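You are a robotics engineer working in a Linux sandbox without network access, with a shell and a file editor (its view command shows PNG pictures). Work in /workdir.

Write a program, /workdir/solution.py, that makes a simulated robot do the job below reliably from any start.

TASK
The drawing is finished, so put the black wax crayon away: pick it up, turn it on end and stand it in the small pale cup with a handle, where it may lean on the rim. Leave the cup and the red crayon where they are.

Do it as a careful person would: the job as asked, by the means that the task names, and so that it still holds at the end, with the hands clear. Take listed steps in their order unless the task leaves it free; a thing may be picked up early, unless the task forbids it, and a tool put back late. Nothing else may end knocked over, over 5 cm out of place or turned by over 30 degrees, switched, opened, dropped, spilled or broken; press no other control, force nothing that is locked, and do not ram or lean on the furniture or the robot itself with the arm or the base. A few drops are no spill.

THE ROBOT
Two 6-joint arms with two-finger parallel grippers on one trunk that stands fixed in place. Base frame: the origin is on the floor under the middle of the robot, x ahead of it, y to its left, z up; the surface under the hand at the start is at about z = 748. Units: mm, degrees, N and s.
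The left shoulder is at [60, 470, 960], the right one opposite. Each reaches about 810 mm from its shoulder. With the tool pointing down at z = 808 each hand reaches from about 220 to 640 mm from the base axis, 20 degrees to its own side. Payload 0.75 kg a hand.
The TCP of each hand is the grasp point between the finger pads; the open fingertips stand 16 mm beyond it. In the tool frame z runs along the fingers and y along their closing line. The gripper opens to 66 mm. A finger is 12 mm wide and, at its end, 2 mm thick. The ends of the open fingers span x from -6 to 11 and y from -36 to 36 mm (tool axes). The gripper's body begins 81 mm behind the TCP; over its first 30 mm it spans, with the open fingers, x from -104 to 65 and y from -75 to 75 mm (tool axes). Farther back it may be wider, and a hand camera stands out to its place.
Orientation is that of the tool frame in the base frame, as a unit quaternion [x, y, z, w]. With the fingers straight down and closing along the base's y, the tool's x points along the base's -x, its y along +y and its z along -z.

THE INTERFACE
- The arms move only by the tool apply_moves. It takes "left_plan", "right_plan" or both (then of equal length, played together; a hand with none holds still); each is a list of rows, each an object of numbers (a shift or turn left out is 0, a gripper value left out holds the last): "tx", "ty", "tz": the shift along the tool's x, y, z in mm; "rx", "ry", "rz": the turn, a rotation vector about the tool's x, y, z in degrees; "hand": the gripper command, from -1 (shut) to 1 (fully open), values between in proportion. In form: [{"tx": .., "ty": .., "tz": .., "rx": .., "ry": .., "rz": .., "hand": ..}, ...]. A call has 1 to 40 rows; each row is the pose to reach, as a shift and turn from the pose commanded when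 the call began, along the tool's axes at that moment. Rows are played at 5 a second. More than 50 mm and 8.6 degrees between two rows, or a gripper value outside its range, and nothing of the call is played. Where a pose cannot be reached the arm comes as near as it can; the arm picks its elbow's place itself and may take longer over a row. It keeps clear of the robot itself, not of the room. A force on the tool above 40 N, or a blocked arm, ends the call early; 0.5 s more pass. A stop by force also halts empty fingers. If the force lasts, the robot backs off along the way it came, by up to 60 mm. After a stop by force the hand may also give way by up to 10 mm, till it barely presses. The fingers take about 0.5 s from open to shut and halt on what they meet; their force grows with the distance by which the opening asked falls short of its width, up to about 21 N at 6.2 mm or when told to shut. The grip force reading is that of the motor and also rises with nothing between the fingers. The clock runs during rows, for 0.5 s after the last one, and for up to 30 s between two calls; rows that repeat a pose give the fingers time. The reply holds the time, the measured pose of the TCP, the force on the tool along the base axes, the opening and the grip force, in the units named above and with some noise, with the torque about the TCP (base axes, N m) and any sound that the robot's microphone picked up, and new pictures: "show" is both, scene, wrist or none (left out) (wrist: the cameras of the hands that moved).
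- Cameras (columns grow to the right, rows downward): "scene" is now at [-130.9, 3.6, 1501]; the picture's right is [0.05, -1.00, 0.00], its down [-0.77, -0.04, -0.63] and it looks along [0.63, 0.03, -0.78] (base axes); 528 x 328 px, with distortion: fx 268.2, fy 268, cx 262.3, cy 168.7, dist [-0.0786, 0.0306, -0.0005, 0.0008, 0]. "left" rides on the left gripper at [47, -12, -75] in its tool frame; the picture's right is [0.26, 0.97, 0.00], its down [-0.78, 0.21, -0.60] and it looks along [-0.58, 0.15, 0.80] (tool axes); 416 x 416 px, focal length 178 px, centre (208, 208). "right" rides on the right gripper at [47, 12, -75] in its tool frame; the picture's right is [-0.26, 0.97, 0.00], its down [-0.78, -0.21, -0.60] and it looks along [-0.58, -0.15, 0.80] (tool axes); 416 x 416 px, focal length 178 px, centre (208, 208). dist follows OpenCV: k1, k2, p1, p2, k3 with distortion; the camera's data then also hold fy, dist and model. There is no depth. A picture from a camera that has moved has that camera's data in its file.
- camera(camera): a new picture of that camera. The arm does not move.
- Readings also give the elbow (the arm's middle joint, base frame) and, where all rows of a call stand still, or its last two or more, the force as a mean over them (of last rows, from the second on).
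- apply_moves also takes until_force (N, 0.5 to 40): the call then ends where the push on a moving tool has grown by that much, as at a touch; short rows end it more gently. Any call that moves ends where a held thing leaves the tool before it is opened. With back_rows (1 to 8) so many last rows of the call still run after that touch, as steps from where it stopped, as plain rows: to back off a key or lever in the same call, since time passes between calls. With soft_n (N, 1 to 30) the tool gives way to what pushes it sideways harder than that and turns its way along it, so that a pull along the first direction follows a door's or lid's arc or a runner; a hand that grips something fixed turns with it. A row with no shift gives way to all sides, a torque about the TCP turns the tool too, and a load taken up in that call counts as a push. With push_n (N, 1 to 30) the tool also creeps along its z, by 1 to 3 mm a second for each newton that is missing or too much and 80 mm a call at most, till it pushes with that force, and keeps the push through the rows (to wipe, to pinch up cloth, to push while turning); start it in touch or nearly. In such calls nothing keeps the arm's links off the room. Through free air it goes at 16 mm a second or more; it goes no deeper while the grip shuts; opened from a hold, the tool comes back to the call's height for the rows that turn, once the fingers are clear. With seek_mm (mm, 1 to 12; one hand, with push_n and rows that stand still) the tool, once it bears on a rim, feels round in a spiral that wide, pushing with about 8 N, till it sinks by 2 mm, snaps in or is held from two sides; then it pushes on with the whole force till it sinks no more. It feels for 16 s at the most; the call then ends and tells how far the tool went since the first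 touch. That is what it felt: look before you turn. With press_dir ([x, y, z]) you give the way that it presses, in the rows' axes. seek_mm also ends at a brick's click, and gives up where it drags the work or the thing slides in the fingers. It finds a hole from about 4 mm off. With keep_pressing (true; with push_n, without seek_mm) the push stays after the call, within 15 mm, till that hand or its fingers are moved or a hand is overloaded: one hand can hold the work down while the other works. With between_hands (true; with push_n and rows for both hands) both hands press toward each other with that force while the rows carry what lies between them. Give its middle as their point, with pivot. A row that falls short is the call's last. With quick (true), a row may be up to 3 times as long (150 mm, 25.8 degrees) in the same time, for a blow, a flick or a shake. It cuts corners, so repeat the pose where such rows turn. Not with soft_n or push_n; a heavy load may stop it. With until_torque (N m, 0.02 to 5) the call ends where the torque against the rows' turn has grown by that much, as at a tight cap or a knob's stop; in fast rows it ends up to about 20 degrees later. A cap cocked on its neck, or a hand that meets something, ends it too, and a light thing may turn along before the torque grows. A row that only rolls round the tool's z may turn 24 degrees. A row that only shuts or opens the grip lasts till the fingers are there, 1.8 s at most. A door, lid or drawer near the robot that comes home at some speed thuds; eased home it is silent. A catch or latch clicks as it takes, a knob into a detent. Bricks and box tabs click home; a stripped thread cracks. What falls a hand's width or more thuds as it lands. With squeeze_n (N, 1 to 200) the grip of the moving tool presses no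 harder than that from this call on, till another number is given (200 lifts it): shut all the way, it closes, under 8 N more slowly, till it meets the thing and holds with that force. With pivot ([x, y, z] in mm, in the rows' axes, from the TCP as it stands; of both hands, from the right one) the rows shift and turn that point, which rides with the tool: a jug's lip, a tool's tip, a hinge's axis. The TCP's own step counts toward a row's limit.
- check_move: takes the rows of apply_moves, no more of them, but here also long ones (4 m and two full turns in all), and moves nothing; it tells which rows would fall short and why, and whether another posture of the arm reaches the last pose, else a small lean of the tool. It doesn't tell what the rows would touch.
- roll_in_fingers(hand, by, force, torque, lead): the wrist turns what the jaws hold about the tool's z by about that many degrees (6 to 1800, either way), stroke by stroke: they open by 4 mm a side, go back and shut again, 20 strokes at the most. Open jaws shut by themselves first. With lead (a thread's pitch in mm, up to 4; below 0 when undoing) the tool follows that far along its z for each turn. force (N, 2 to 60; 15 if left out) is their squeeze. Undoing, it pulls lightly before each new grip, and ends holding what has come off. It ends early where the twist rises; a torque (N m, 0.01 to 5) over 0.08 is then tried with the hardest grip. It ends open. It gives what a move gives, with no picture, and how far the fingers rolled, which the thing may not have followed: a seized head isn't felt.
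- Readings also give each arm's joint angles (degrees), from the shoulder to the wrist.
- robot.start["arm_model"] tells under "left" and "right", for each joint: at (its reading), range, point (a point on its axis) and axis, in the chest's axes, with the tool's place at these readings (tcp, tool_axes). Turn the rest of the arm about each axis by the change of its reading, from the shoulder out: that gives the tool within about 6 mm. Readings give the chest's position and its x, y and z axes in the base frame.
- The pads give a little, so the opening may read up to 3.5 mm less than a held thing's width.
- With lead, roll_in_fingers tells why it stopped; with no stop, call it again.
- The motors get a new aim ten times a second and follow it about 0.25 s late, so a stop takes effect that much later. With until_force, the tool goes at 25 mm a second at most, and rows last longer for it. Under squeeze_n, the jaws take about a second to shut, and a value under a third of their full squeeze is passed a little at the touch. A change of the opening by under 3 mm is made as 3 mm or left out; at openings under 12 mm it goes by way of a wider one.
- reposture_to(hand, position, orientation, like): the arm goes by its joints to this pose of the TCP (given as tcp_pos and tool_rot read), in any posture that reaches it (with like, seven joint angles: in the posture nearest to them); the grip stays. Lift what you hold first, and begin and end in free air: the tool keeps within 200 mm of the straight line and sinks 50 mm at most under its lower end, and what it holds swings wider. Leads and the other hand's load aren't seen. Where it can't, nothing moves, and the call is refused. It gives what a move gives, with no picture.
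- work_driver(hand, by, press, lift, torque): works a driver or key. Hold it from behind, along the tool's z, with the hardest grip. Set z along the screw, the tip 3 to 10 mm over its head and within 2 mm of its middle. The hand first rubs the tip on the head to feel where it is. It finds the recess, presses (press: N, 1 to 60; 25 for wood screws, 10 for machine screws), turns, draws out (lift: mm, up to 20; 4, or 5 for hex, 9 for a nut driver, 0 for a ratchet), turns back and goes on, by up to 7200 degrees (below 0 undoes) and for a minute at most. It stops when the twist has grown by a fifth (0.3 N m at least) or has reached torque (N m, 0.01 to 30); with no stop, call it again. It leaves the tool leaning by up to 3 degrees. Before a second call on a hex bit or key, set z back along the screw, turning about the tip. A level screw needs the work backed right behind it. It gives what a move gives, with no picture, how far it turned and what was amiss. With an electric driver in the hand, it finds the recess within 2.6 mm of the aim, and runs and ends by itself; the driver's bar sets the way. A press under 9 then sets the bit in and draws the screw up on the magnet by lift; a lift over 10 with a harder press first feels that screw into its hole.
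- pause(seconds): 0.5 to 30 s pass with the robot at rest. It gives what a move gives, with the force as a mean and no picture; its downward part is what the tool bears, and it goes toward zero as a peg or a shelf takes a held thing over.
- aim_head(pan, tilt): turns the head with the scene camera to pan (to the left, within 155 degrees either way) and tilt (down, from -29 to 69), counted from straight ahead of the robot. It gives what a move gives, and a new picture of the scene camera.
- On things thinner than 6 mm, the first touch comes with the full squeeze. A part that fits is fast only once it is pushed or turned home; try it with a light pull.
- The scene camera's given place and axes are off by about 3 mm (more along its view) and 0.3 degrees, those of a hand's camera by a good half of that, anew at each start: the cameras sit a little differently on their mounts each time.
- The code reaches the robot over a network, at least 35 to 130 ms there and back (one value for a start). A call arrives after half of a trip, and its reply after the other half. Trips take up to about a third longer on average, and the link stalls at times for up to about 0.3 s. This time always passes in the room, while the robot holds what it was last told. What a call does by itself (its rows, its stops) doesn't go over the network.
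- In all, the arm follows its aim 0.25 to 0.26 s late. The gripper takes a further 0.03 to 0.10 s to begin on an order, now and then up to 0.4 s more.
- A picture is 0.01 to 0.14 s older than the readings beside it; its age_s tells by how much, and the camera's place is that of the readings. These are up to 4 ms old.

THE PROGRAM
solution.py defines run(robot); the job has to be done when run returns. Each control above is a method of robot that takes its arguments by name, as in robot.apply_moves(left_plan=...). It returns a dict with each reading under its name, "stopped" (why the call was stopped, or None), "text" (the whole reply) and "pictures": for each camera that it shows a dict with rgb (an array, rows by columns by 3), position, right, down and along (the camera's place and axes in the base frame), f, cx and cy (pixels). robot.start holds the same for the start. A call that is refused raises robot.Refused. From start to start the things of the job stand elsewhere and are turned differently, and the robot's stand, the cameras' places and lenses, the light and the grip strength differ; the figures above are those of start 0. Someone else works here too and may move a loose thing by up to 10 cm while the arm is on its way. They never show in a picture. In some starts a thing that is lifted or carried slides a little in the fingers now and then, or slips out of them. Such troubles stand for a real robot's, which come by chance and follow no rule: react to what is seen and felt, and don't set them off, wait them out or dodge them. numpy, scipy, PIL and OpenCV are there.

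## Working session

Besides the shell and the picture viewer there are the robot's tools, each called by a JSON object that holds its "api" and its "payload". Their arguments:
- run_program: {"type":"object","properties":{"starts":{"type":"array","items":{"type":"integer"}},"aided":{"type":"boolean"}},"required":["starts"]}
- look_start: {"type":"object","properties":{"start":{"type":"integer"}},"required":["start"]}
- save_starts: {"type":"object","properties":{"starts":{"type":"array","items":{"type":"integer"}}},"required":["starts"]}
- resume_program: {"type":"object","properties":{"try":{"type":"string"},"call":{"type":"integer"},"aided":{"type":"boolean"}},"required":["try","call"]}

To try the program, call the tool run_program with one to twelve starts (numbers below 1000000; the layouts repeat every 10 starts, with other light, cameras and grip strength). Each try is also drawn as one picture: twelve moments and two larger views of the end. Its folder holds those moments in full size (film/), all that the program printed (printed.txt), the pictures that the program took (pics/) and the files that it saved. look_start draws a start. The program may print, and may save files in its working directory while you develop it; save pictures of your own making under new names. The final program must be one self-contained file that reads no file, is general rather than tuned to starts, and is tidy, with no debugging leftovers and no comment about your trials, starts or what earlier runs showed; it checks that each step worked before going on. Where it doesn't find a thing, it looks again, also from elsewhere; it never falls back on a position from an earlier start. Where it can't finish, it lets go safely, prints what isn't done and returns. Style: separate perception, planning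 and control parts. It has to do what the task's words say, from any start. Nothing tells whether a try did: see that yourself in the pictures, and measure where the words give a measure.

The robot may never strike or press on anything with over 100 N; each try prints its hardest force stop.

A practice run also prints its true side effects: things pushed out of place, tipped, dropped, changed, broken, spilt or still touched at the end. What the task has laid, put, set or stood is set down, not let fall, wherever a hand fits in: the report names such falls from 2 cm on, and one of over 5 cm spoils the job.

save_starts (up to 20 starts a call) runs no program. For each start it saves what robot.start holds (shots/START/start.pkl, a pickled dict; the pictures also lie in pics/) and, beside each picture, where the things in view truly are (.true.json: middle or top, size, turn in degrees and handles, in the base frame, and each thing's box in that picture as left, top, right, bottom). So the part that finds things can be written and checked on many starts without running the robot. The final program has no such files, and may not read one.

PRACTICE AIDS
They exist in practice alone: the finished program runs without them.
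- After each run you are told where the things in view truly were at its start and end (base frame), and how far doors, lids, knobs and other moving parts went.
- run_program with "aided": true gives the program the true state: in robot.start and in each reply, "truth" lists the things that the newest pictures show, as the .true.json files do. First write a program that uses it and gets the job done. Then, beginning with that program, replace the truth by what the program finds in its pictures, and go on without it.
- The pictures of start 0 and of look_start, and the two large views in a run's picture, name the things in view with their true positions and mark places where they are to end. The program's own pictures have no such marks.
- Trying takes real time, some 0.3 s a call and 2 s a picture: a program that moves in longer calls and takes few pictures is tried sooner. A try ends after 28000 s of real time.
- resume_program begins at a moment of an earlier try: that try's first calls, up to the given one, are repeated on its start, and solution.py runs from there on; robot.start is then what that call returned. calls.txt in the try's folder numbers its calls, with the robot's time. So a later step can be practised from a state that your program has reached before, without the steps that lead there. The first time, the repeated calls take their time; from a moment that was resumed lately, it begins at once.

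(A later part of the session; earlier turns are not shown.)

View /workdir/tmp/m0.png

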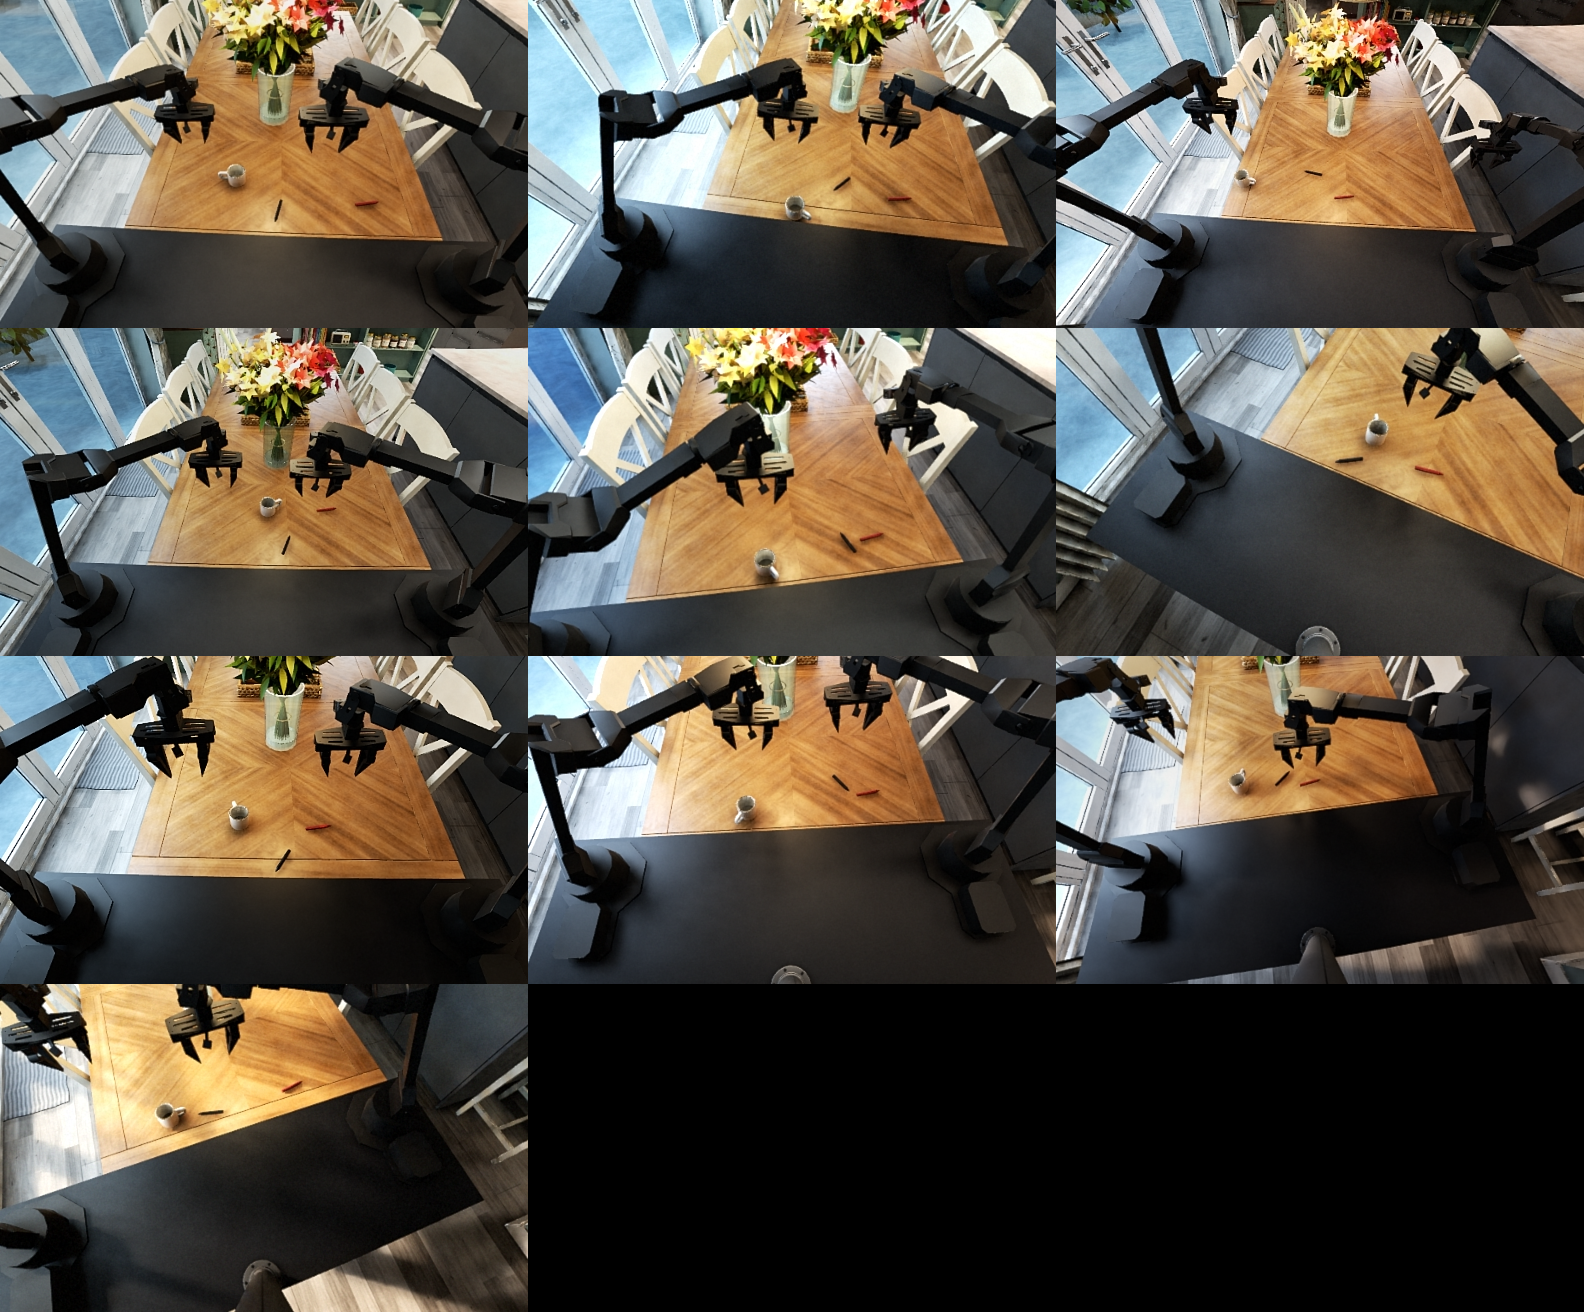

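View /workdir/tmp/m1.png

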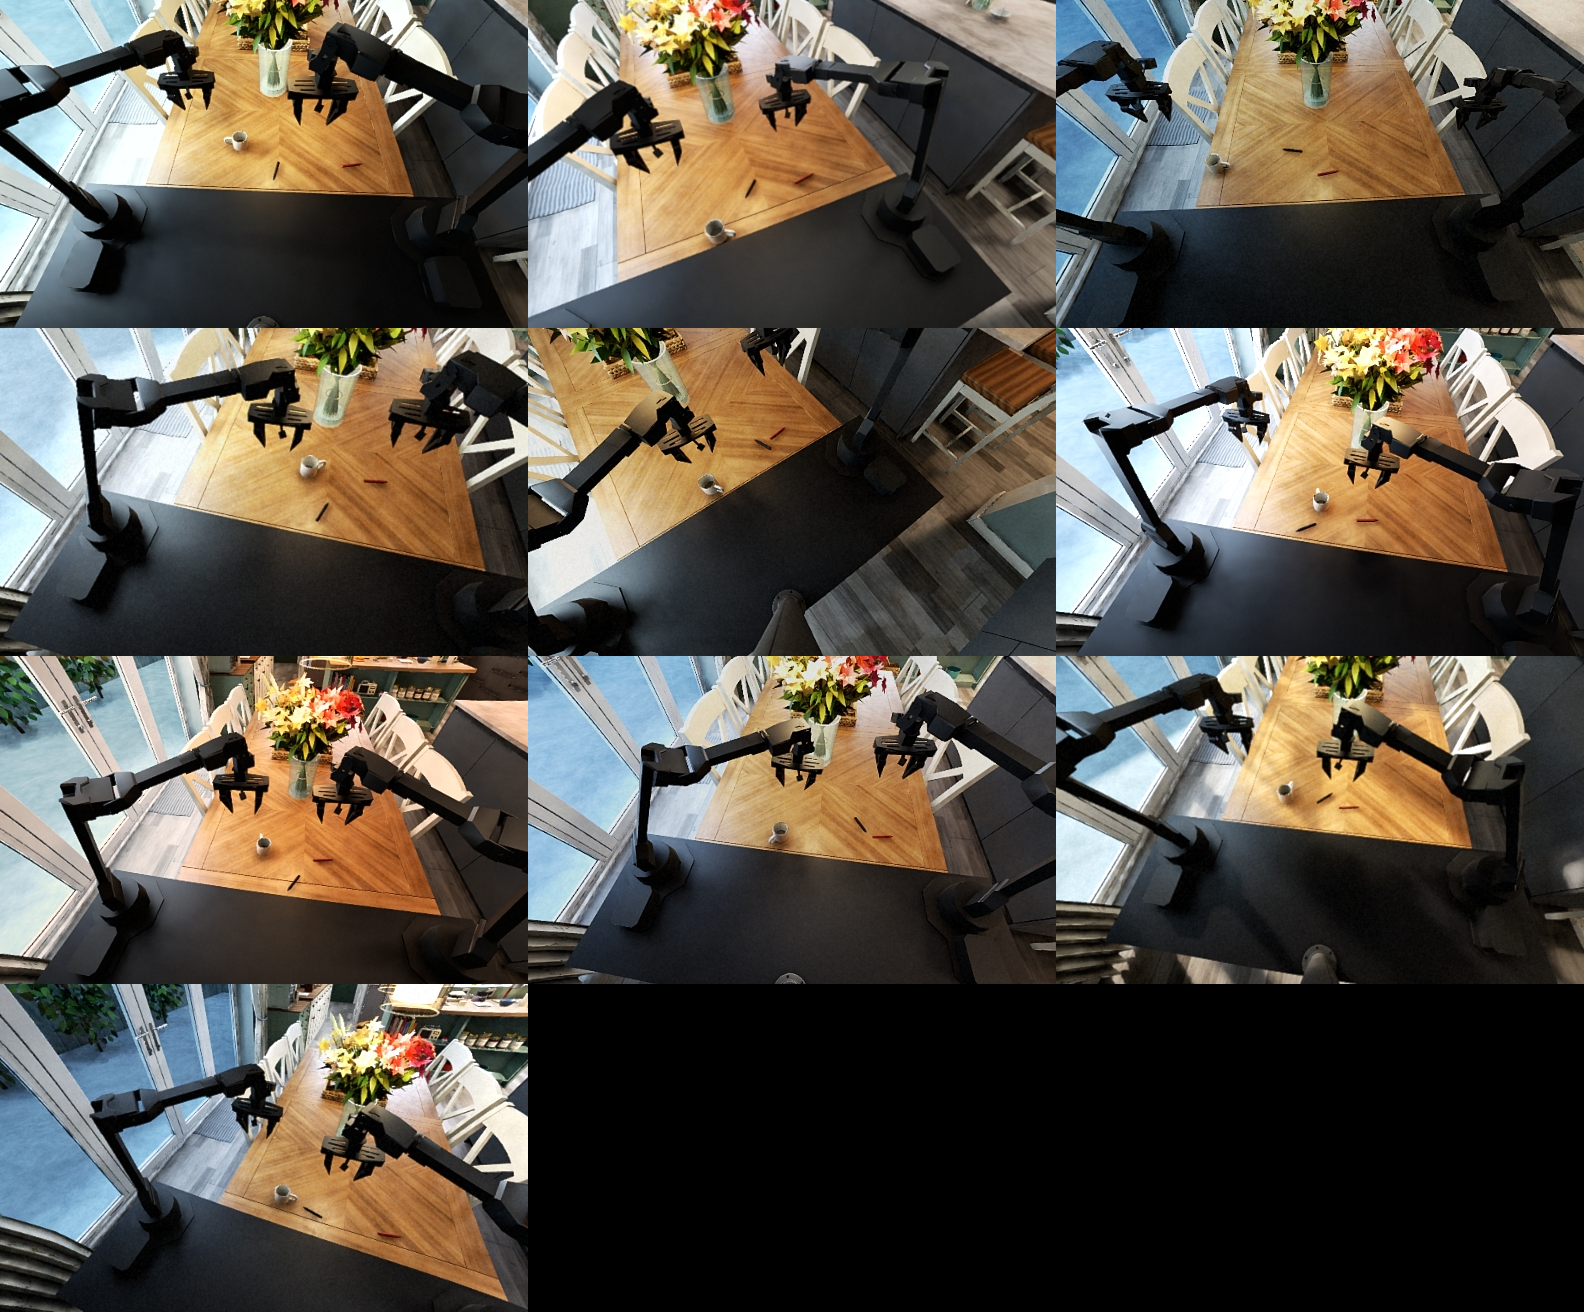

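```bash
cd /workdir; python3 -c "
import pickle, numpy as np, cv2
np.set_printoptions(precision=1,suppress=True)
ds=[pickle.load(open(f'shots/{s}/start.pkl','rb')) for s in range(20)]
for s,d in enumerate(ds):
    p=d['pictures']
    print(s,'L',d['left_tcp_pos'],'R',d['right_tcp_pos'],'head',d['head pan, tilt'],p['scene']['position'],p['scene']['f'],p['scene'].get('model'),p['left']['f'],p['right']['f'],list(p['left'].keys())[7:], d['chest position'], d['arm_model']['left']['point'][1], d['text'].count('\n'))
ims=[ds[s]['pictures'][c]['rgb'] for s in range(1,7) for c in ('left','right')]
m=np.vstack([np.hstack(ims[r*4:r*4+4]) for r in range(3)])
cv2.imwrite('tmp/m0.png',m[:,:,::-1])
"
```

```text
0 L [398.3, 229.6, 972.1] R [328.8, -130.6, 1026.5] head [2.7, 50.9] [-130.9    3.6 1501. ] 268.2 radial 178.5 178.5 ['age_s', 'rgb'] [-0.1, -0.1, 960.0] [60.0, 470.0, 0.0] 19
1 L [345.4, 79.2, 995.5] R [379.6, -174.6, 982.3] head [7.7, 53.8] [-134.3    9.9 1497.2] 258.2 radial 178.5 178.5 ['age_s', 'rgb'] [0.0, -0.1, 960.0] [60.0, 470.0, 0.0] 19
2 L [365.4, 342.6, 1065.7] R [404.1, -575.8, 922.5] head [3.4, 50.5] [-130.6    4.6 1501.5] 216.3 radial 178.5 178.5 ['age_s', 'rgb'] [0.1, -0.0, 960.1] [60.0, 470.0, 0.0] 19
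3 L [393.1, 144.0, 979.2] R [321.4, -147.6, 1021.3] head [0.9, 48.6] [-128.7    1.2 1504. ] 237.3 radial 178.5 178.5 ['age_s', 'rgb'] [0.1, 0.1, 959.9] [60.0, 470.0, 0.0] 19
4 L [289.9, 9.3, 1040.5] R [451.2, -382.2, 1015.1] head [-7.6, 48.3] [-129.1  -10.3 1504.4] 285.9 radial 178.5 178.5 ['age_s', 'rgb'] [-0.1, -0.1, 960.0] [60.0, 470.0, 0.0] 19
5 L [453.0, 333.9, 1022.6] R [353.5, -5.3, 972.1] head [25.9, 66.6] [-154.2   25.7 1482.3] 289.1 radial 178.5 178.5 ['age_s', 'rgb'] [-0.0, -0.1, 960.0] [60.0, 470.0, 0.0] 19
6 L [311.0, 170.1, 1071.2] R [377.1, -181.0, 1012.1] head [0.9, 54.6] [-134.4    1.1 1496.1] 288.1 radial 178.5 178.5 ['age_s', 'rgb'] [-0.1, 0.0, 960.2] [60.0, 470.0, 0.0] 19
7 L [346.3, 72.8, 992.6] R [374.9, -185.3, 1017.0] head [-3.4, 62.9] [-143.8   -3.7 1486.3] 263.5 radial 178.5 178.5 ['age_s', 'rgb'] [-0.1, 0.0, 960.0] [60.0, 470.0, 0.0] 19
8 L [437.7, 394.3, 969.7] R [287.6, -28.1, 939.4] head [-8.4, 66.8] [-149.2   -8.6 1482.2] 226.8 radial 178.5 178.5 ['age_s', 'rgb'] [-0.0, 0.3, 960.0] [60.0, 470.0, 0.0] 19
9 L [389.5, 253.4, 1020.2] R [281.7, -68.3, 1028.4] head [-20.6, 68.1] [-153.9  -20.  1480.8] 260.6 radial 178.5 178.5 ['age_s', 'rgb'] [0.2, -0.1, 960.2] [60.0, 470.0, 0.0] 19
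10 L [374.7, 236.3, 1002.7] R [270.7, -104.3, 1068.2] head [2.5, 59.1] [-139.4    2.9 1490.7] 228.8 radial 178.5 178.5 ['age_s', 'rgb'] [-0.0, -0.0, 960.1] [60.0, 470.0, 0.0] 19
11 L [340.7, 98.1, 1031.9] R [423.6, -263.2, 964.5] head [-23.3, 51.6] [-137.6  -30.  1500. ] 252.3 radial 178.5 178.5 ['age_s', 'rgb'] [0.2, 0.0, 960.1] [60.0, 470.0, 0.0] 19
12 L [386.9, 437.5, 1028.2] R [404.0, -576.0, 922.4] head [-3.3, 55.9] [-136.    -4.1 1494.5] 231.7 radial 178.5 178.5 ['age_s', 'rgb'] [-0.1, -0.2, 959.9] [60.0, 470.0, 0.0] 19
13 L [343.2, 88.9, 988.3] R [350.3, -228.3, 1055.6] head [13.2, 57.7] [-139.6   15.7 1492.3] 262.3 radial 178.5 178.5 ['age_s', 'rgb'] [-0.1, -0.1, 960.1] [60.0, 470.0, 0.0] 19
14 L [288.6, -18.7, 938.8] R [381.0, -345.3, 1023.5] head [-34.9, 68.0] [-160.3  -32.6 1481. ] 219.4 radial 178.5 178.5 ['age_s', 'rgb'] [0.0, -0.1, 959.8] [60.0, 470.0, 0.0] 19
15 L [461.4, 359.0, 978.5] R [349.0, -56.4, 964.2] head [9.8, 53.1] [-134.    12.5 1498. ] 229.7 radial 178.5 178.5 ['age_s', 'rgb'] [-0.1, 0.1, 959.8] [60.0, 470.0, 0.0] 19
16 L [328.8, 131.8, 1059.5] R [328.5, -132.9, 1056.6] head [8.5, 47.3] [-128.5   11.7 1505.7] 214.8 radial 178.5 178.5 ['age_s', 'rgb'] [-0.1, -0.1, 960.0] [60.0, 470.0, 0.0] 19
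17 L [348.4, 62.4, 986.0] R [359.9, -213.4, 1065.8] head [8.2, 57.0] [-137.7   10.  1493.1] 217.6 radial 178.5 178.5 ['age_s', 'rgb'] [0.0, -0.1, 960.0] [60.0, 470.0, 0.0] 19
18 L [343.1, 333.9, 1015.3] R [289.9, -1.0, 996.5] head [7.2, 62.0] [-143.2    8.1 1487.3] 216.5 radial 178.5 178.5 ['age_s', 'rgb'] [0.1, -0.1, 960.1] [60.0, 470.0, 0.0] 19
19 L [349.9, 229.3, 1060.0] R [284.1, -59.1, 1045.0] head [20.0, 46.6] [-131.9   27.3 1506.8] 213.3 radial 178.5 178.5 ['age_s', 'rgb'] [-0.1, 0.1, 960.0] [60.0, 470.0, 0.0] 19
```

View /workdir/tmp/m0.png

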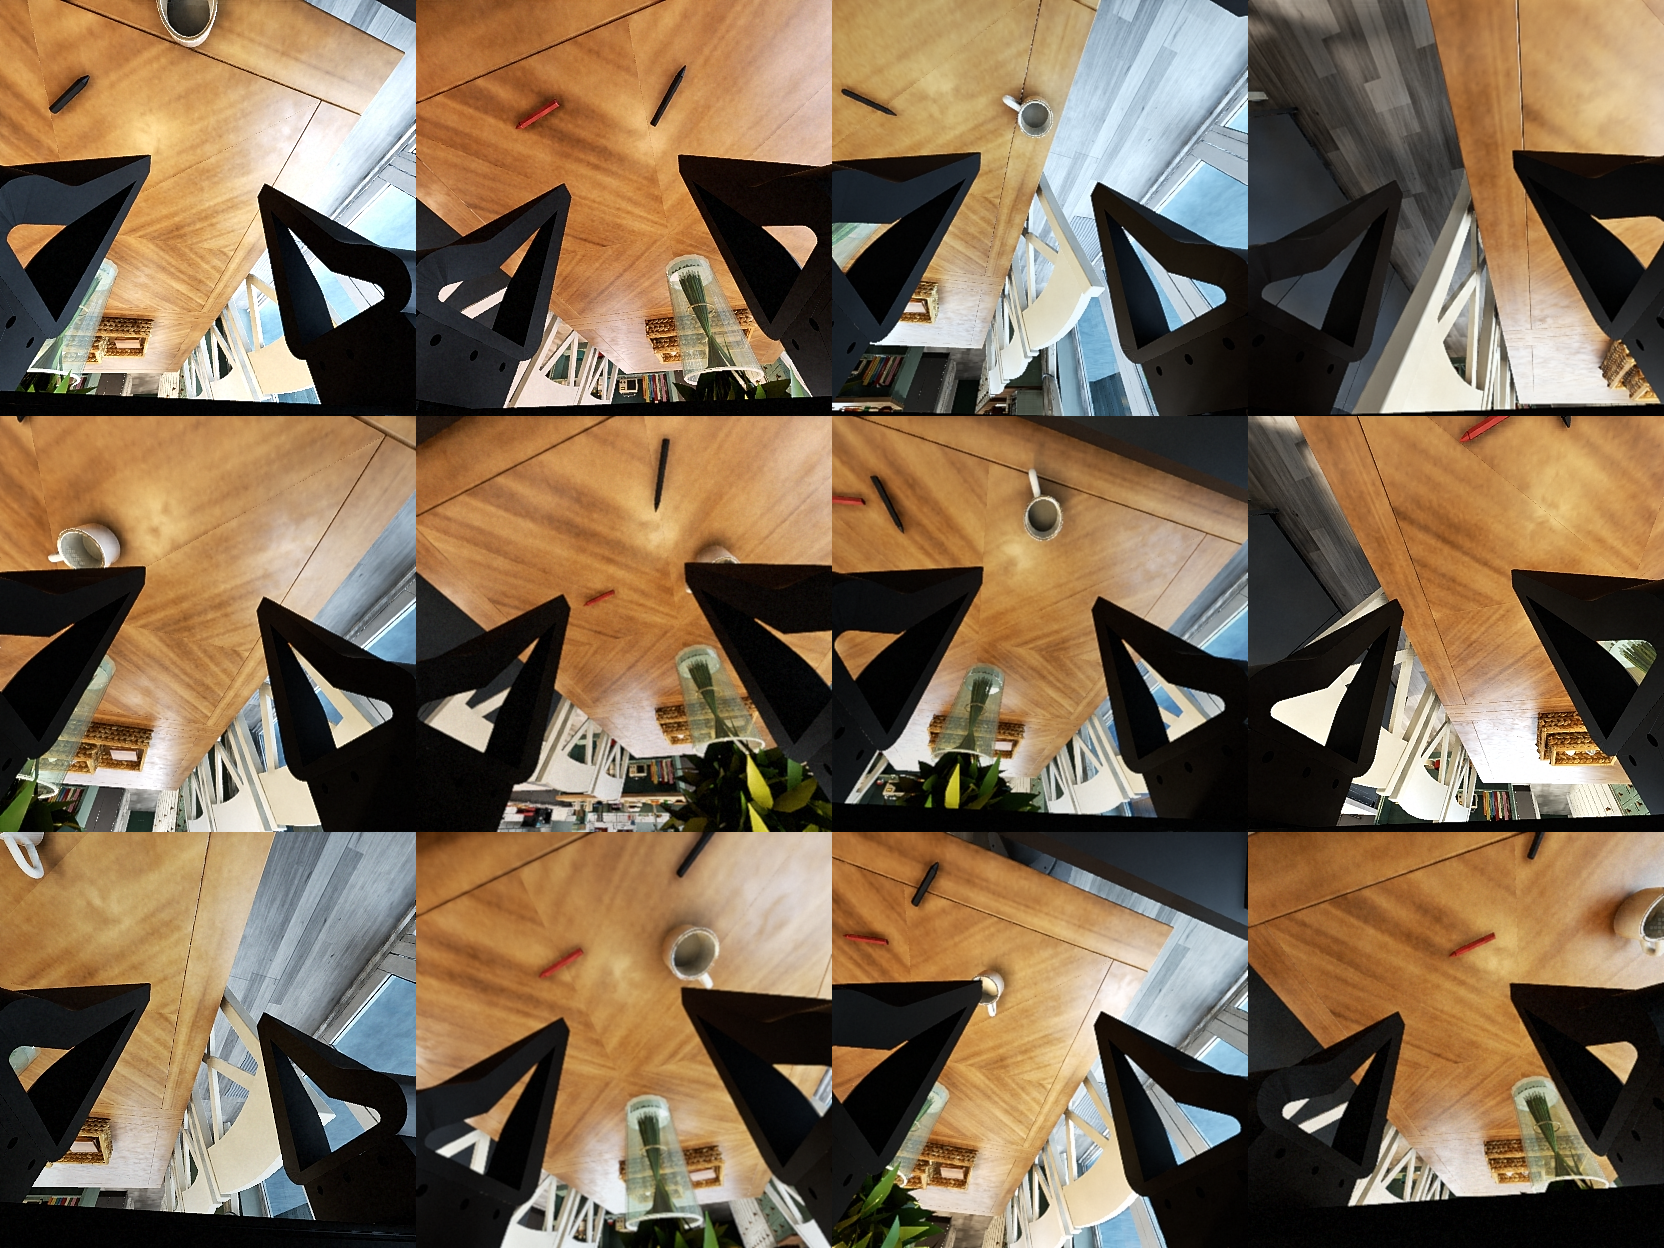

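```bash
cd /workdir; cat > tmp/chk.py <<'E'
import pickle, numpy as np, cv2, json
np.set_printoptions(precision=1,suppress=True)
def proj(p,P):
    R=np.array([p['right'],p['down'],p['along']]); q=(np.atleast_2d(P)-p['position'])@R.T
    x,y=q[:,0]/q[:,2],q[:,1]/q[:,2]
    if 'dist' in p:
        k1,k2,p1,p2,k3=p['dist']; r2=x*x+y*y; g=1+k1*r2+k2*r2**2+k3*r2**3
        x,y=x*g+2*p1*x*y+p2*(r2+2*x*x),y*g+p1*(r2+2*y*y)+2*p2*x*y
    return np.c_[p['cx']+p['f']*x,p['cy']+p.get('fy',p['f'])*y]
from scipy.spatial.transform import Rotation as Ro
for s in range(20):
    d=pickle.load(open(f'shots/{s}/start.pkl','rb'))
    for c in ('scene','left','right'):
        p=d['pictures'][c]
        t=json.load(open(f'shots/{s}/pics/000_{c}.true.json'))
        out=[]
        for th in t['things']:
            if 'box' in th and 'crayon' in th['name']:
                b=th['box']; u=proj(p,np.array(th['centre']))[0]
                out.append(np.array([(b[0]+b[2])/2,(b[1]+b[3])/2])-u)
        extra=''
        if c!='scene':
            R=Ro.from_quat(d[c+'_tool_rot']).as_matrix()
            extra=(R.T@(p['position']-d[c+'_tcp_pos']), np.round(R.T@p['along']*100,1))
        print(s,c,*out,extra)
E
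python3 tmp/chk.py
```

```text
0 scene [-0.3 -1.7] [-0.1 -1.5] 
0 left (array([ 46.6, -11.9, -75.6]), array([-57.6,  15.3,  80.3]))
0 right [-3.2  9.8] [-2.   1.3] (array([ 46. ,  12.2, -75.6]), array([-57.8, -15.3,  80.2]))
1 scene [-1.  2.] [-1.6  2.9] 
1 left [-15.8  -7.2] (array([ 46.9, -12.1, -75.6]), array([-57.7,  15.3,  80.3]))
1 right [-4.3 -2.6] [-1.8  1.6] (array([ 45.9,  12.8, -75.4]), array([-57.7, -15.4,  80.2]))
2 scene [-0.8 -0.6] 
2 left [-18.1 -15.5] (array([ 47.7, -12.7, -75.4]), array([-57.8,  15.4,  80.1]))
2 right (array([ 47.4,  13.3, -75.8]), array([-57.7, -15.2,  80.2]))
3 scene [-1.5  0.9] [-0.8  0.6] 
3 left [ 2.2 36.8] (array([ 46.8, -12.7, -75.5]), array([-57.8,  15.2,  80.2]))
3 right [ -1.5 -29.8] [  0.9 -13.9] (array([ 47. ,  11.7, -75.6]), array([-57.8, -15.4,  80.1]))
4 scene [2.4 1.7] [1.7 1.9] 
4 left [ 1.8 -3.6] [17.5 -0. ] (array([ 47.5, -12.2, -75.1]), array([-57.8,  15.3,  80.2]))
4 right [25.2 36.3] [10.5  5.4] (array([ 46.8,  13.2, -75.6]), array([-57.5, -15.2,  80.4]))
5 scene [-0.5 -0.8] [-1.3 -1.5] 
5 left (array([ 47.8, -12.3, -75.5]), array([-57.9,  15.2,  80.1]))
5 right [-30.4  23.6] [-6.9  8.6] (array([ 46.1,  13.2, -75.8]), array([-57.8, -15.3,  80.2]))
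6 scene [1.4 0.6] [1.  1.5] 
6 left [12.4 13.6] [10.   5.4] (array([ 47. , -13. , -75.2]), array([-57.7,  15.5,  80.2]))
6 right [-5.  28.4] [ 3.7 -6.2] (array([ 47.9,  12.2, -75.7]), array([-57.7, -15.3,  80.2]))
7 scene [-0.1  0.6] [-0.2  0.6] 
7 left [-4.8 13. ] (array([ 47.2, -12.7, -75.2]), array([-57.8,  15.2,  80.2]))
7 right [ 4.5 -3.1] [ 6.6 -6.6] (array([ 47.9,  12.6, -75.5]), array([-57.8, -15.2,  80.2]))
8 scene [-1.   1.3] [-1.4  0.6] 
8 left (array([ 47.1, -12.9, -75.6]), array([-57.7,  15.1,  80.2]))
8 right [6.4 0.4] [4.7 3.1] (array([ 48.1,  12.2, -75.8]), array([-57.7, -15.5,  80.2]))
9 scene [ 0.7 -1.3] [-0.5  0. ] 
9 left (array([ 46.7, -12.3, -75.4]), array([-57.5,  15.2,  80.4]))
9 right [-5.  -6.1] [-5.6 -7.7] (array([ 46.8,  11.7, -75.5]), array([-57.7, -15.4,  80.2]))
10 scene [1.1 2. ] [0.5 1.9] 
10 left [ 9.6 26.1] (array([ 46.9, -12.9, -75.3]), array([-57.6,  15.4,  80.3]))
10 right [-1.6  6.2] [-3.7 -0.4] (array([ 48.5,  12.3, -75.1]), array([-57.8, -15.2,  80.2]))
11 scene [-1.5 -0.3] [-1.7  0.5] 
11 left [-15.9  -9.6] (array([ 47.7, -12.8, -75.6]), array([-57.6,  15.4,  80.3]))
11 right [-5.2 -0.1] [-2.6 -1.9] (array([ 47.1,  13.7, -75.6]), array([-57.6, -15.3,  80.3]))
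12 scene [-1.6 -0.1] 
12 left (array([ 46.9, -12.8, -75.5]), array([-57.7,  15.3,  80.2]))
12 right (array([ 47.8,  12.6, -75.4]), array([-57.8, -15.2,  80.2]))
13 scene [-1.1  1. ] [0.2 0.6] 
13 left [ 8.8 -8.7] [20.4 -5.6] (array([ 47.8, -12.3, -75.5]), array([-57.8,  15.3,  80.2]))
13 right [  6.4 -26.7] [  5.2 -17.3] (array([ 47.2,  12.9, -75.7]), array([-57.7, -15. ,  80.3]))
14 scene [-1.5  1.1] [-2.6  0.8] 
14 left [3.1 1.1] (array([ 47.3, -11.9, -75.3]), array([-57.7,  15.4,  80.2]))
14 right [12.1 -3.4] [13.5 -2.3] (array([ 46.1,  12.5, -75.5]), array([-57.9, -15.2,  80.1]))
15 scene [1.2 0.4] [0.7 0.7] 
15 left (array([ 46.9, -12.7, -75.4]), array([-57.7,  15.4,  80.2]))
15 right [-46.6  32.2] [-9.1  6.9] (array([ 47.3,  11.9, -75.5]), array([-57.7, -15.2,  80.3]))
16 scene [ 0.  -1.3] [-0.  -1.4] 
16 left [12.  17.9] [11.3  8.3] (array([ 47.6, -12. , -74.8]), array([-57.8,  15.5,  80.1]))
16 right [ 4.9 -9.4] [ 2.8 -5.4] (array([ 46.7,  13.2, -75.4]), array([-57.7, -15.3,  80.2]))
17 scene [-0.9  0.8] [-0.3  1.1] 
17 left [-7.6  9.4] (array([ 46.9, -12.9, -75.6]), array([-57.6,  15.3,  80.3]))
17 right [ 5.9 -3.1] [ 6.8 -6.7] (array([ 47.9,  12.4, -75.5]), array([-57.7, -15.4,  80.2]))
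18 scene [1.1 0.9] [0.9 0.7] 
18 left [ 7.  -4.9] (array([ 46.1, -12.8, -75.6]), array([-57.7,  15.4,  80.2]))
18 right [5.4 2.5] [4.4 4.2] (array([ 47.7,  11.5, -75.7]), array([-57.7, -15.2,  80.2]))
19 scene [2.4 0.9] [1.  0.8] 
19 left [ -4.6 -11.6] (array([ 47.5, -12.2, -75.3]), array([-57.8,  15.3,  80.2]))
19 right [-4.7 -4.3] [-5.1 -5.8] (array([ 46.8,  13.3, -75.7]), array([-57.8, -15.6,  80.1]))
```

```bash
cd /workdir; mkdir -p dev; cat > dev/lib0.py <<'E'
import numpy as np, cv2, pickle
from scipy.spatial.transform import Rotation as Rot
np.set_printoptions(precision=1,suppress=True,linewidth=200)
def rotv(v): return Rot.from_rotvec(v).as_matrix()
def unit(v): v=np.asarray(v,float); return v/np.linalg.norm(v)
def tool_frame(heading, tilt):
    """tool x points horizontally along heading (deg) when tilt=0; tilt>0 swings fingers toward +x (-x side low)"""
    h=np.array([np.cos(np.radians(heading)),np.sin(np.radians(heading)),0]); t=np.radians(tilt); up=np.array([0,0,1.])
    z=-np.cos(t)*up+np.sin(t)*h; x=np.cos(t)*h+np.sin(t)*up
    return np.c_[x,np.cross(z,x),z]
LOG=[]
class Arm:
    def __init__(s,robot,side):
        s.r=robot; s.side=side; s.last=robot.start
        s.p,s.R=s.read()
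    def read(s):
        return np.array(s.last[s.side+'_tcp_pos']),Rot.from_quat(s.last[s.side+'_tool_rot']).as_matrix()
    def note(s,tag,rep):
        s.last=rep; p,R=s.read()
        LOG.append(dict(tag=tag,side=s.side,cmd=(s.p.copy(),s.R.copy()),rep=dict(rep)))
        print(tag,'t',rep['time_s'],'cmd',s.p,'read-cmd',p-s.p,np.degrees(Rot.from_matrix(R@s.R.T).as_rotvec()),'F',rep[s.side+'_wrist_force'],'q',rep[s.side+'_joint angles'],'open',rep[s.side+'_opening'],rep[s.side+'_grasp_force'],rep['stopped'])
    def go(s,p,R=None,tag='go',step=35,ang=7,hand=None,hold=0,**kw):
        p=np.array(p,float); R=s.R if R is None else R
        rv=Rot.from_matrix(s.R.T@R).as_rotvec(); d=s.R.T@(p-s.p)
        n=max(1,int(np.ceil(np.linalg.norm(d)/step)),int(np.ceil(np.degrees(np.linalg.norm(rv))/ang)))
        rows=[]
        for i in list(range(1,n+1))+[n]*hold:
            t=d*i/n; r=np.degrees(rv)*i/n
            row=dict(tx=t[0],ty=t[1],tz=t[2],rx=r[0],ry=r[1],rz=r[2])
            if hand is not None: row['hand']=hand
            rows.append({k:float(v) for k,v in row.items()})
        rep=s.r.apply_moves(**{s.side+'_plan':rows},**kw)
        s.p,s.R=p,R; s.note(tag,rep); return rep
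def dump():
    pickle.dump(LOG,open('log.pkl','wb'))
E
cat > dev/e1.py <<'E'
def run(robot):
    LOG.append(dict(tag='start',rep=dict(robot.start)))
    a=Arm(robot,'left')
    try:
        a.go([330,200,900],tool_frame(180,0),show='both',hold=2)
        print(a.last['text'])
        a.go([330,200,830],show='wrist',hold=2)
        a.go([300,250,830],show='wrist',hold=2)
        a.go([330,200,830],tool_frame(180,25),show='wrist',hold=2)
        a.go([330,200,830],tool_frame(240,25),show='wrist',hold=2)
        a.go([330,200,830],tool_frame(300,25),show='both',hold=2)
        a.go([300,250,790],tool_frame(240,25),show='both',hold=2,hand=0)
        for k in range(12):
            a.go(a.p-[0,0,4],tag='down',hold=2)
        print(a.last['text'])
        a.go(a.p,show='both')
        a.go([300,250,790],hold=2)
        a.go([300,250,740],step=4,until_force=4,show='both',tag='touch')
        print(a.last['text'])
        a.p,_=a.read()
        a.go(a.p+[0,0,40],hold=2)
        a.go([330,250,900],hold=2)
        a.go([380,200,900],tool_frame(120,45),show='both',hold=2)
    finally:
        dump()
E
cat dev/lib0.py dev/e1.py > solution.py
```

```text
(no output)
```

{"api": "run_program", "payload": {"starts": [0], "aided": true}}

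```text
start 0: the program ran to its end; ended at 42 s after 25 calls; force stops 1, the hardest at 40 N; side effects: none; picture: runs/002_start0/film.png
truly, at the start (base frame, mm): wax crayon middle [301.0, -27.0, 753.0], turned 77.0 degrees; espresso cup top [415.0, 116.0, 755.0], turned 92.0 degrees; espresso cup middle [414.0, 133.0, 777.0], turned 92.0 degrees; wax crayon middle [340.0, -318.0, 753.0], turned -170.0 degrees
truly, at the end (base frame, mm): wax crayon middle [301.0, -27.0, 753.0], turned 77.0 degrees; espresso cup top [415.0, 116.0, 755.0], turned 92.0 degrees; espresso cup middle [414.0, 133.0, 777.0], turned 92.0 degrees; wax crayon middle [340.0, -318.0, 753.0], turned -170.0 degrees; cut glass vase middle [770.0, -5.0, 866.0], turned 90.0 degrees
 0.0]
right_opening: 66.1
right_grasp_force: 0.1
right_joint angles: [51.7, 15.0, 0.0, 76.6, -0.1, 89.1, 51.5]
right_elbow: [144.1, -364.0, 1234.0]
left joints allow a turn about the tool's z of: [220.0, -130.0]
chest position: [-0.3, -0.1, 960.0]
chest axes: [[1.0, 0.0, 0.0003], [0.0, 1.0, 0.0], [-0.0003, 0.0, 1.0]]
head pan, tilt: [2.7, 50.9]
stops so far: 1, the hardest at 40 N
go t 31.2 cmd [300. 250. 742.] read-cmd [ 5.3 -2.9 24.3] [-1.5 -0.9 -0.1] F [-4.1, 6.7, 22.1] q [27.0, 24.0, 0.0, 127.5, 45.7, 37.7, 47.5] open 37.2 2.8 None
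go t 32.7 cmd [300. 250. 790.] read-cmd [ 0.6  0.7 10.8] [-0.5  0.3 -0.2] F [4.4, -3.0, -9.7] q [27.0, 17.7, 0.0, 127.6, 39.0, 43.3, 55.9] open 35.8 0.0 None
touch t 34.1 cmd [300. 250. 740.] read-cmd [ 3.4 -0.8 59.6] [-0.9 -0.6 -0. ] F [2.8, -1.4, -2.9] q [27.0, 17.9, 0.0, 127.6, 39.8, 42.4, 54.9] open 35.8 0.0 stopped in row 4 (left hand): the force on the tool changed by as much as was asked; the commanded pose now lies on the row's line, as far along as the tool got
time_s: 34.1
left_tcp_pos: [303.4, 249.2, 799.6]
left_tool_rot: [-0.486, 0.846, -0.117, -0.187]
left_wrist_force: [2.8, -1.4, -2.9]
left_wrist_torque: [0.04, -0.45, 0.22]
left_opening: 35.8
left_grasp_force: 0.0
left_joint angles: [27.0, 17.9, 0.0, 127.6, 39.8, 42.4, 54.9]
left_elbow: [193.1, 401.9, 1227.0]
right_tcp_pos: [328.6, -131.1, 1025.8]
right_tool_rot: [-0.002, 1.0, -0.006, -0.003]
right_wrist_force: [4.3, 6.1, 3.6]
right_wrist_torque: [-0.21, 0.22, 0.01]
right_opening: 66.1
right_grasp_force: 0.1
right_joint angles: [51.7, 15.0, 0.0, 76.7, -0.1, 89.1, 51.5]
right_elbow: [144.1, -364.0, 1234.0]
left joints allow a turn about the tool's z of: [230.0, -120.0]
chest position: [-0.1, -0.1, 960.0]
chest axes: [[1.0, 0.0, 0.0], [0.0, 1.0, 0.0], [0.0, 0.0, 1.0]]
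head pan, tilt: [2.7, 50.9]
stops so far: 1, the hardest at 40 N
stopped in row 4 (left hand): the force on the tool changed by as much as was asked; the commanded pose now lies on the row's line, as far along as the tool got
go t 35.6 cmd [303.4 249.2 839.6] read-cmd [-6.   2.7 -5.5] [-0.5  0.7 -0.3] F [-0.9, 0.1, -10.6] q [27.0, 12.0, 0.0, 127.2, 35.2, 48.6, 61.3] open 35.8 0.1 None
go t 37.1 cmd [330. 250. 900.] read-cmd [-5.5  3.4 -7.7] [-0.5  0.8 -0.2] F [-1.3, -0.6, -9.8] q [24.7, 7.6, 0.0, 118.6, 29.8, 60.6, 68.0] open 35.8 0.1 None
go t 41.7 cmd [380. 200. 900.] read-cmd [-2.   3.1  3.4] [-1.2 -0.9  0.2] F [-13.0, 15.0, -0.3] q [44.9, 45.9, 0.0, 59.1, -11.6, 117.2, -16.1] open 35.8 0.0 None
```

```bash
cd /workdir; ls -R runs/002_start0 | head -70; grep -E "^(go|down|touch) t" runs/002_start0/printed.txt | cut -c1-220; cat runs/002_start0/calls.txt | cut -c1-150 | head -8
```

```text
runs/002_start0:
calls.txt
film
film.png
log.pkl
pics
printed.txt
solution.py

runs/002_start0/film:
00_0s.png
01_2s.png
02_9s.png
03_12s.png
04_15s.png
05_20s.png
06_20s.png
07_25s.png
08_31s.png
09_34s.png
10_42s.png
11_42s.png

runs/002_start0/pics:
000_left.json
000_left.png
000_right.json
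000_right.png
000_scene.json
000_scene.png
001_left.json
001_left.png
001_scene.json
001_scene.png
002_left.json
002_left.png
003_left.json
003_left.png
004_left.json
004_left.png
005_left.json
005_left.png
007_left.json
007_left.png
007_scene.json
007_scene.png
008_left.json
008_left.png
008_scene.json
008_scene.png
023_left.json
023_left.png
023_scene.json
023_scene.png
025_left.json
025_left.png
025_scene.json
025_scene.png
028_left.json
028_left.png
028_scene.json
028_scene.png
go t 1.7 cmd [330. 200. 900.] read-cmd [ 1.8  0.2 -5.8] [ 0.7  0.5 -0.1] F [11.1, -9.4, -1.9] q [44.8, 12.6, 0.0, 106.5, -0.1, 61.8, 44.8] open 66.1 0.0 None
go t 3.1 cmd [330. 200. 830.] read-cmd [ 2.2 -1.4  6.1] [-0.6 -0.7  0. ] F [3.8, -1.2, 5.2] q [45.0, 18.1, 0.0, 111.4, -0.1, 49.7, 44.9] open 66.1 0.0 None
go t 4.6 cmd [300. 250. 830.] read-cmd [-1.1 -1.8 -2.8] [0.6 0.5 0. ] F [8.8, -9.5, -4.4] q [42.9, 11.7, 0.0, 124.0, -0.1, 45.1, 42.9] open 66.1 0.0 None
go t 6.5 cmd [330. 200. 830.] read-cmd [-0.9 -0.5  3.2] [-0.3 -0.5 -0.3] F [-12.5, 8.6, 0.8] q [37.5, 29.8, 0.0, 96.2, 15.3, 74.4, 30.3] open 66.1 0.1 None
go t 9.4 cmd [330. 200. 830.] read-cmd [-1.5  0.  -6.3] [ 0.3  0.6 -0.7] F [12.7, -7.4, -5.5] q [32.4, 20.7, 0.0, 114.9, 33.8, 49.5, 68.4] open 66.1 0.1 None
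go t 12.3 cmd [330. 200. 830.] read-cmd [ 0.3 -0.1 -4.4] [ 0.6  0.6 -0.2] F [9.2, -7.1, -5.4] q [40.8, 11.3, 0.0, 130.2, 27.9, 17.4, 135.4] open 66.1 0.1 None
go t 15.1 cmd [300. 250. 790.] read-cmd [ 0.  -0.9  3.2] [-0.4 -0.6 -0.2] F [-10.5, 4.3, 2.9] q [27.6, 18.7, 0.0, 128.2, 40.1, 41.1, 54.8] open 33.0 0.1 None
down t 16.5 cmd [300. 250. 786.] read-cmd [-0.9 -0.5  3.7] [-0.2 -0.1 -0.1] F [-8.2, 3.9, 4.6] q [27.6, 19.4, 0.0, 128.0, 40.3, 41.1, 54.5] open 33.0 0.1 None
down t 17.8 cmd [300. 250. 782.] read-cmd [-0.7 -0.8  4.2] [-0.3 -0.1 -0.2] F [-7.2, 3.8, 6.9] q [27.6, 20.1, 0.0, 128.0, 40.9, 40.6, 53.8] open 33.0 0.0 None
down t 19.1 cmd [300. 250. 778.] read-cmd [-0.7 -0.8  3.8] [-0.3 -0.2 -0.3] F [-5.5, 3.4, 5.1] q [27.6, 20.8, 0.0, 128.0, 41.4, 40.1, 53.0] open 33.0 0.1 None
down t 20.3 cmd [300. 250. 774.] read-cmd [-0.4 -1.   4.8] [-0.2 -0.1 -0.2] F [-6.2, 2.4, 6.0] q [27.6, 21.4, 0.0, 127.9, 41.9, 39.7, 52.5] open 33.0 0.0 None
down t 21.6 cmd [300. 250. 770.] read-cmd [ 0.2 -1.2  4.6] [-0.3 -0.1 -0.2] F [-5.9, 3.0, 7.4] q [27.5, 22.2, 0.0, 127.9, 42.5, 39.0, 51.6] open 33.0 0.1 None
down t 22.9 cmd [300. 250. 766.] read-cmd [ 0.1 -0.9  4.8] [-0.3 -0.1 -0.2] F [-5.5, 2.4, 6.6] q [27.5, 22.9, 0.0, 127.8, 43.1, 38.6, 50.9] open 33.0 0.0 None
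down t 24.1 cmd [300. 250. 762.] read-cmd [ 0.4 -1.2  4.9] [-0.3 -0.1 -0.1] F [-5.9, 2.6, 6.0] q [27.5, 23.6, 0.0, 127.8, 43.8, 38.1, 50.1] open 33.0 0.0 None
down t 25.4 cmd [300. 250. 758.] read-cmd [ 1.  -1.7  8.2] [-0.5 -0.3 -0.3] F [-5.0, 6.7, 18.4] q [27.5, 23.8, 0.0, 127.8, 44.2, 37.9, 49.4] open 34.2 2.6 None
down t 26.6 cmd [300. 250. 754.] read-cmd [ 1.7 -1.7 12.3] [-0.8 -0.4 -0.2] F [-4.9, 10.3, 28.5] q [27.3, 23.8, 0.0, 127.8, 44.7, 37.9, 48.8] open 35.3 5.0 None
down t 27.8 cmd [300. 250. 750.] read-cmd [ 4.4 -2.9 16.7] [-1.3 -0.8  0.1] F [1.4, -1.7, -2.7] q [27.2, 23.9, 0.0, 127.5, 45.2, 37.7, 48.3] open 36.1 0.1 stopped in row 3 (left hand): the force on the tool passed its li
down t 29.1 cmd [300. 250. 746.] read-cmd [ 4.3 -2.7 20.6] [-1.2 -1.  -0.3] F [-0.8, 3.2, 10.9] q [27.2, 23.9, 0.0, 127.5, 45.1, 37.7, 48.0] open 36.1 0.5 None
down t 30.4 cmd [300. 250. 742.] read-cmd [ 5.3 -3.  24.3] [-1.5 -1.  -0.3] F [-4.0, 7.1, 21.6] q [27.0, 24.0, 0.0, 127.5, 45.6, 37.7, 47.5] open 37.2 3.1 None
go t 31.2 cmd [300. 250. 742.] read-cmd [ 5.3 -2.9 24.3] [-1.5 -0.9 -0.1] F [-4.1, 6.7, 22.1] q [27.0, 24.0, 0.0, 127.5, 45.7, 37.7, 47.5] open 37.2 2.8 None
go t 32.7 cmd [300. 250. 790.] read-cmd [ 0.6  0.7 10.8] [-0.5  0.3 -0.2] F [4.4, -3.0, -9.7] q [27.0, 17.7, 0.0, 127.6, 39.0, 43.3, 55.9] open 35.8 0.0 None
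touch t 34.1 cmd [300. 250. 740.] read-cmd [ 3.4 -0.8 59.6] [-0.9 -0.6 -0. ] F [2.8, -1.4, -2.9] q [27.0, 17.9, 0.0, 127.6, 39.8, 42.4, 54.9] open 35.8 0.0 stopped in row 4 (left hand): the force on the tool changed by a
go t 35.6 cmd [303.4 249.2 839.6] read-cmd [-6.   2.7 -5.5] [-0.5  0.7 -0.3] F [-0.9, 0.1, -10.6] q [27.0, 12.0, 0.0, 127.2, 35.2, 48.6, 61.3] open 35.8 0.1 None
go t 37.1 cmd [330. 250. 900.] read-cmd [-5.5  3.4 -7.7] [-0.5  0.8 -0.2] F [-1.3, -0.6, -9.8] q [24.7, 7.6, 0.0, 118.6, 29.8, 60.6, 68.0] open 35.8 0.1 None
go t 41.7 cmd [380. 200. 900.] read-cmd [-2.   3.1  3.4] [-1.2 -0.9  0.2] F [-13.0, 15.0, -0.3] q [44.9, 45.9, 0.0, 59.1, -11.6, 117.2, -16.1] open 35.8 0.0 None
1 1.7 s apply_moves
2 3.1 s apply_moves
3 4.6 s apply_moves
4 6.5 s apply_moves
5 9.4 s apply_moves
6 12.3 s apply_moves
7 15.1 s apply_moves
8 16.5 s apply_moves
```

View /workdir/runs/002_start0/film.png

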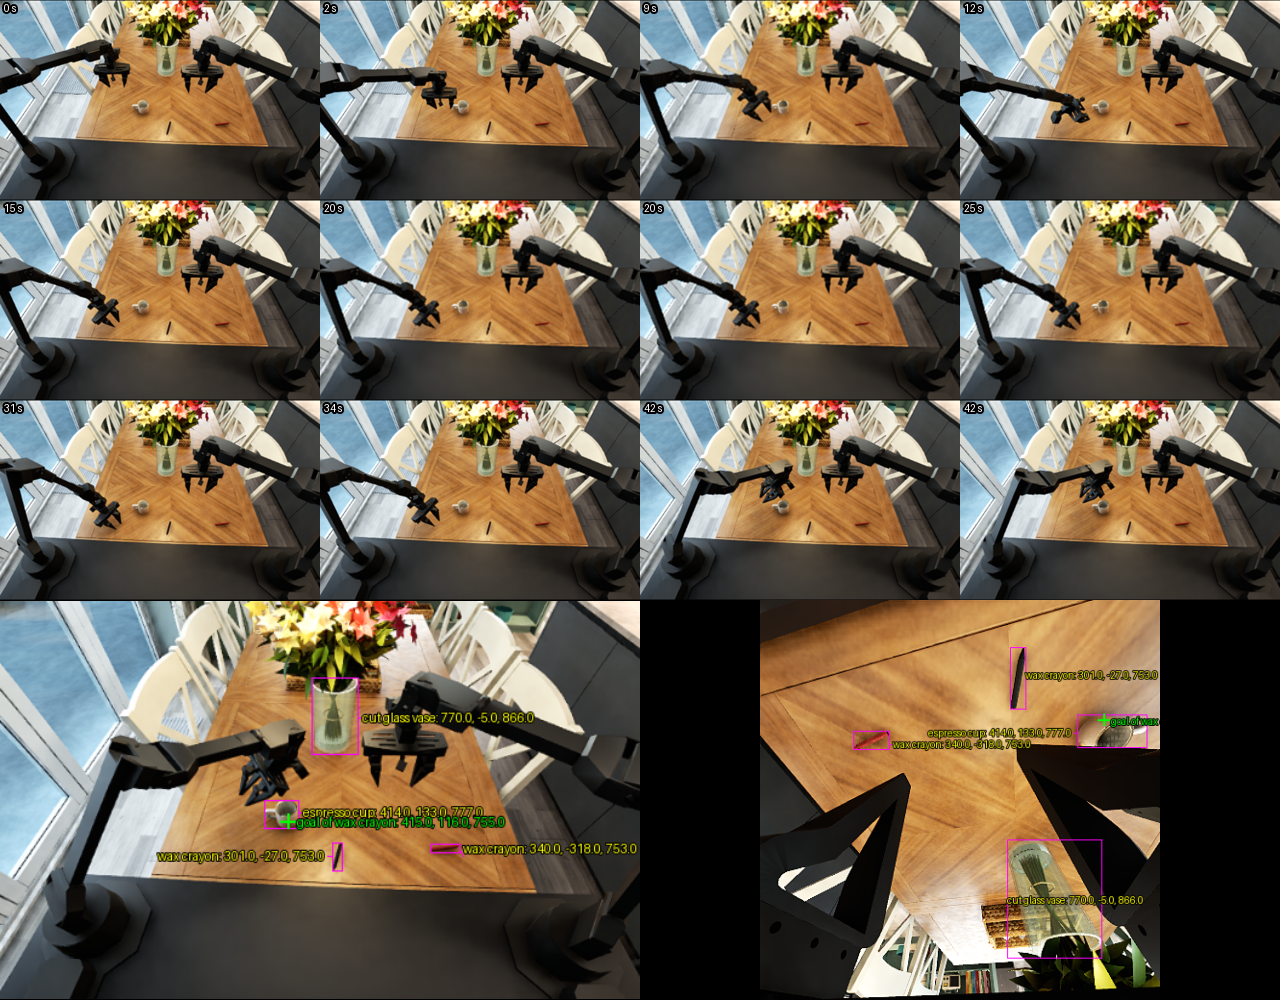

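```bash
cd /workdir; cat > dev/mont.py <<'E'
import sys, cv2, numpy as np
def mont(files,out,cols=4,scale=1.0):
    ims=[cv2.imread(f) if isinstance(f,str) else f for f in files]
    h=max(i.shape[0] for i in ims); w=max(i.shape[1] for i in ims)
    t=[]
    for f,i in zip(files,ims):
        c=np.zeros((h,w,3),np.uint8); c[:i.shape[0],:i.shape[1]]=i
        if isinstance(f,str): cv2.putText(c,f.split('/')[-1][:-4],(3,h-6),0,0.45,(0,255,0),1)
        t.append(c)
    while len(t)%cols: t.append(np.zeros((h,w,3),np.uint8))
    m=np.vstack([np.hstack(t[r:r+cols]) for r in range(0,len(t),cols)])
    if scale!=1: m=cv2.resize(m,None,fx=scale,fy=scale,interpolation=cv2.INTER_AREA if scale<1 else cv2.INTER_CUBIC)
    cv2.imwrite(out,m)
if __name__=='__main__':
    mont(sys.argv[3:],'/workdir/tmp/m.png',int(sys.argv[1]),float(sys.argv[2]))
E
python3 dev/mont.py 4 0.9 runs/002_start0/pics/0{01,02,04,05,07,08,23,28}_left.png; grep -E "stopped in" runs/002_start0/printed.txt | head -2 | cut -c150-600
```

```text
1 0.1 stopped in row 3 (left hand): the force on the tool passed its limit at 40 N (the readings are from after the stop); the commanded pose is now the measured one
.8 0.0 stopped in row 4 (left hand): the force on the tool changed by as much as was asked; the commanded pose now lies on the row's line, as far along as the tool got
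```

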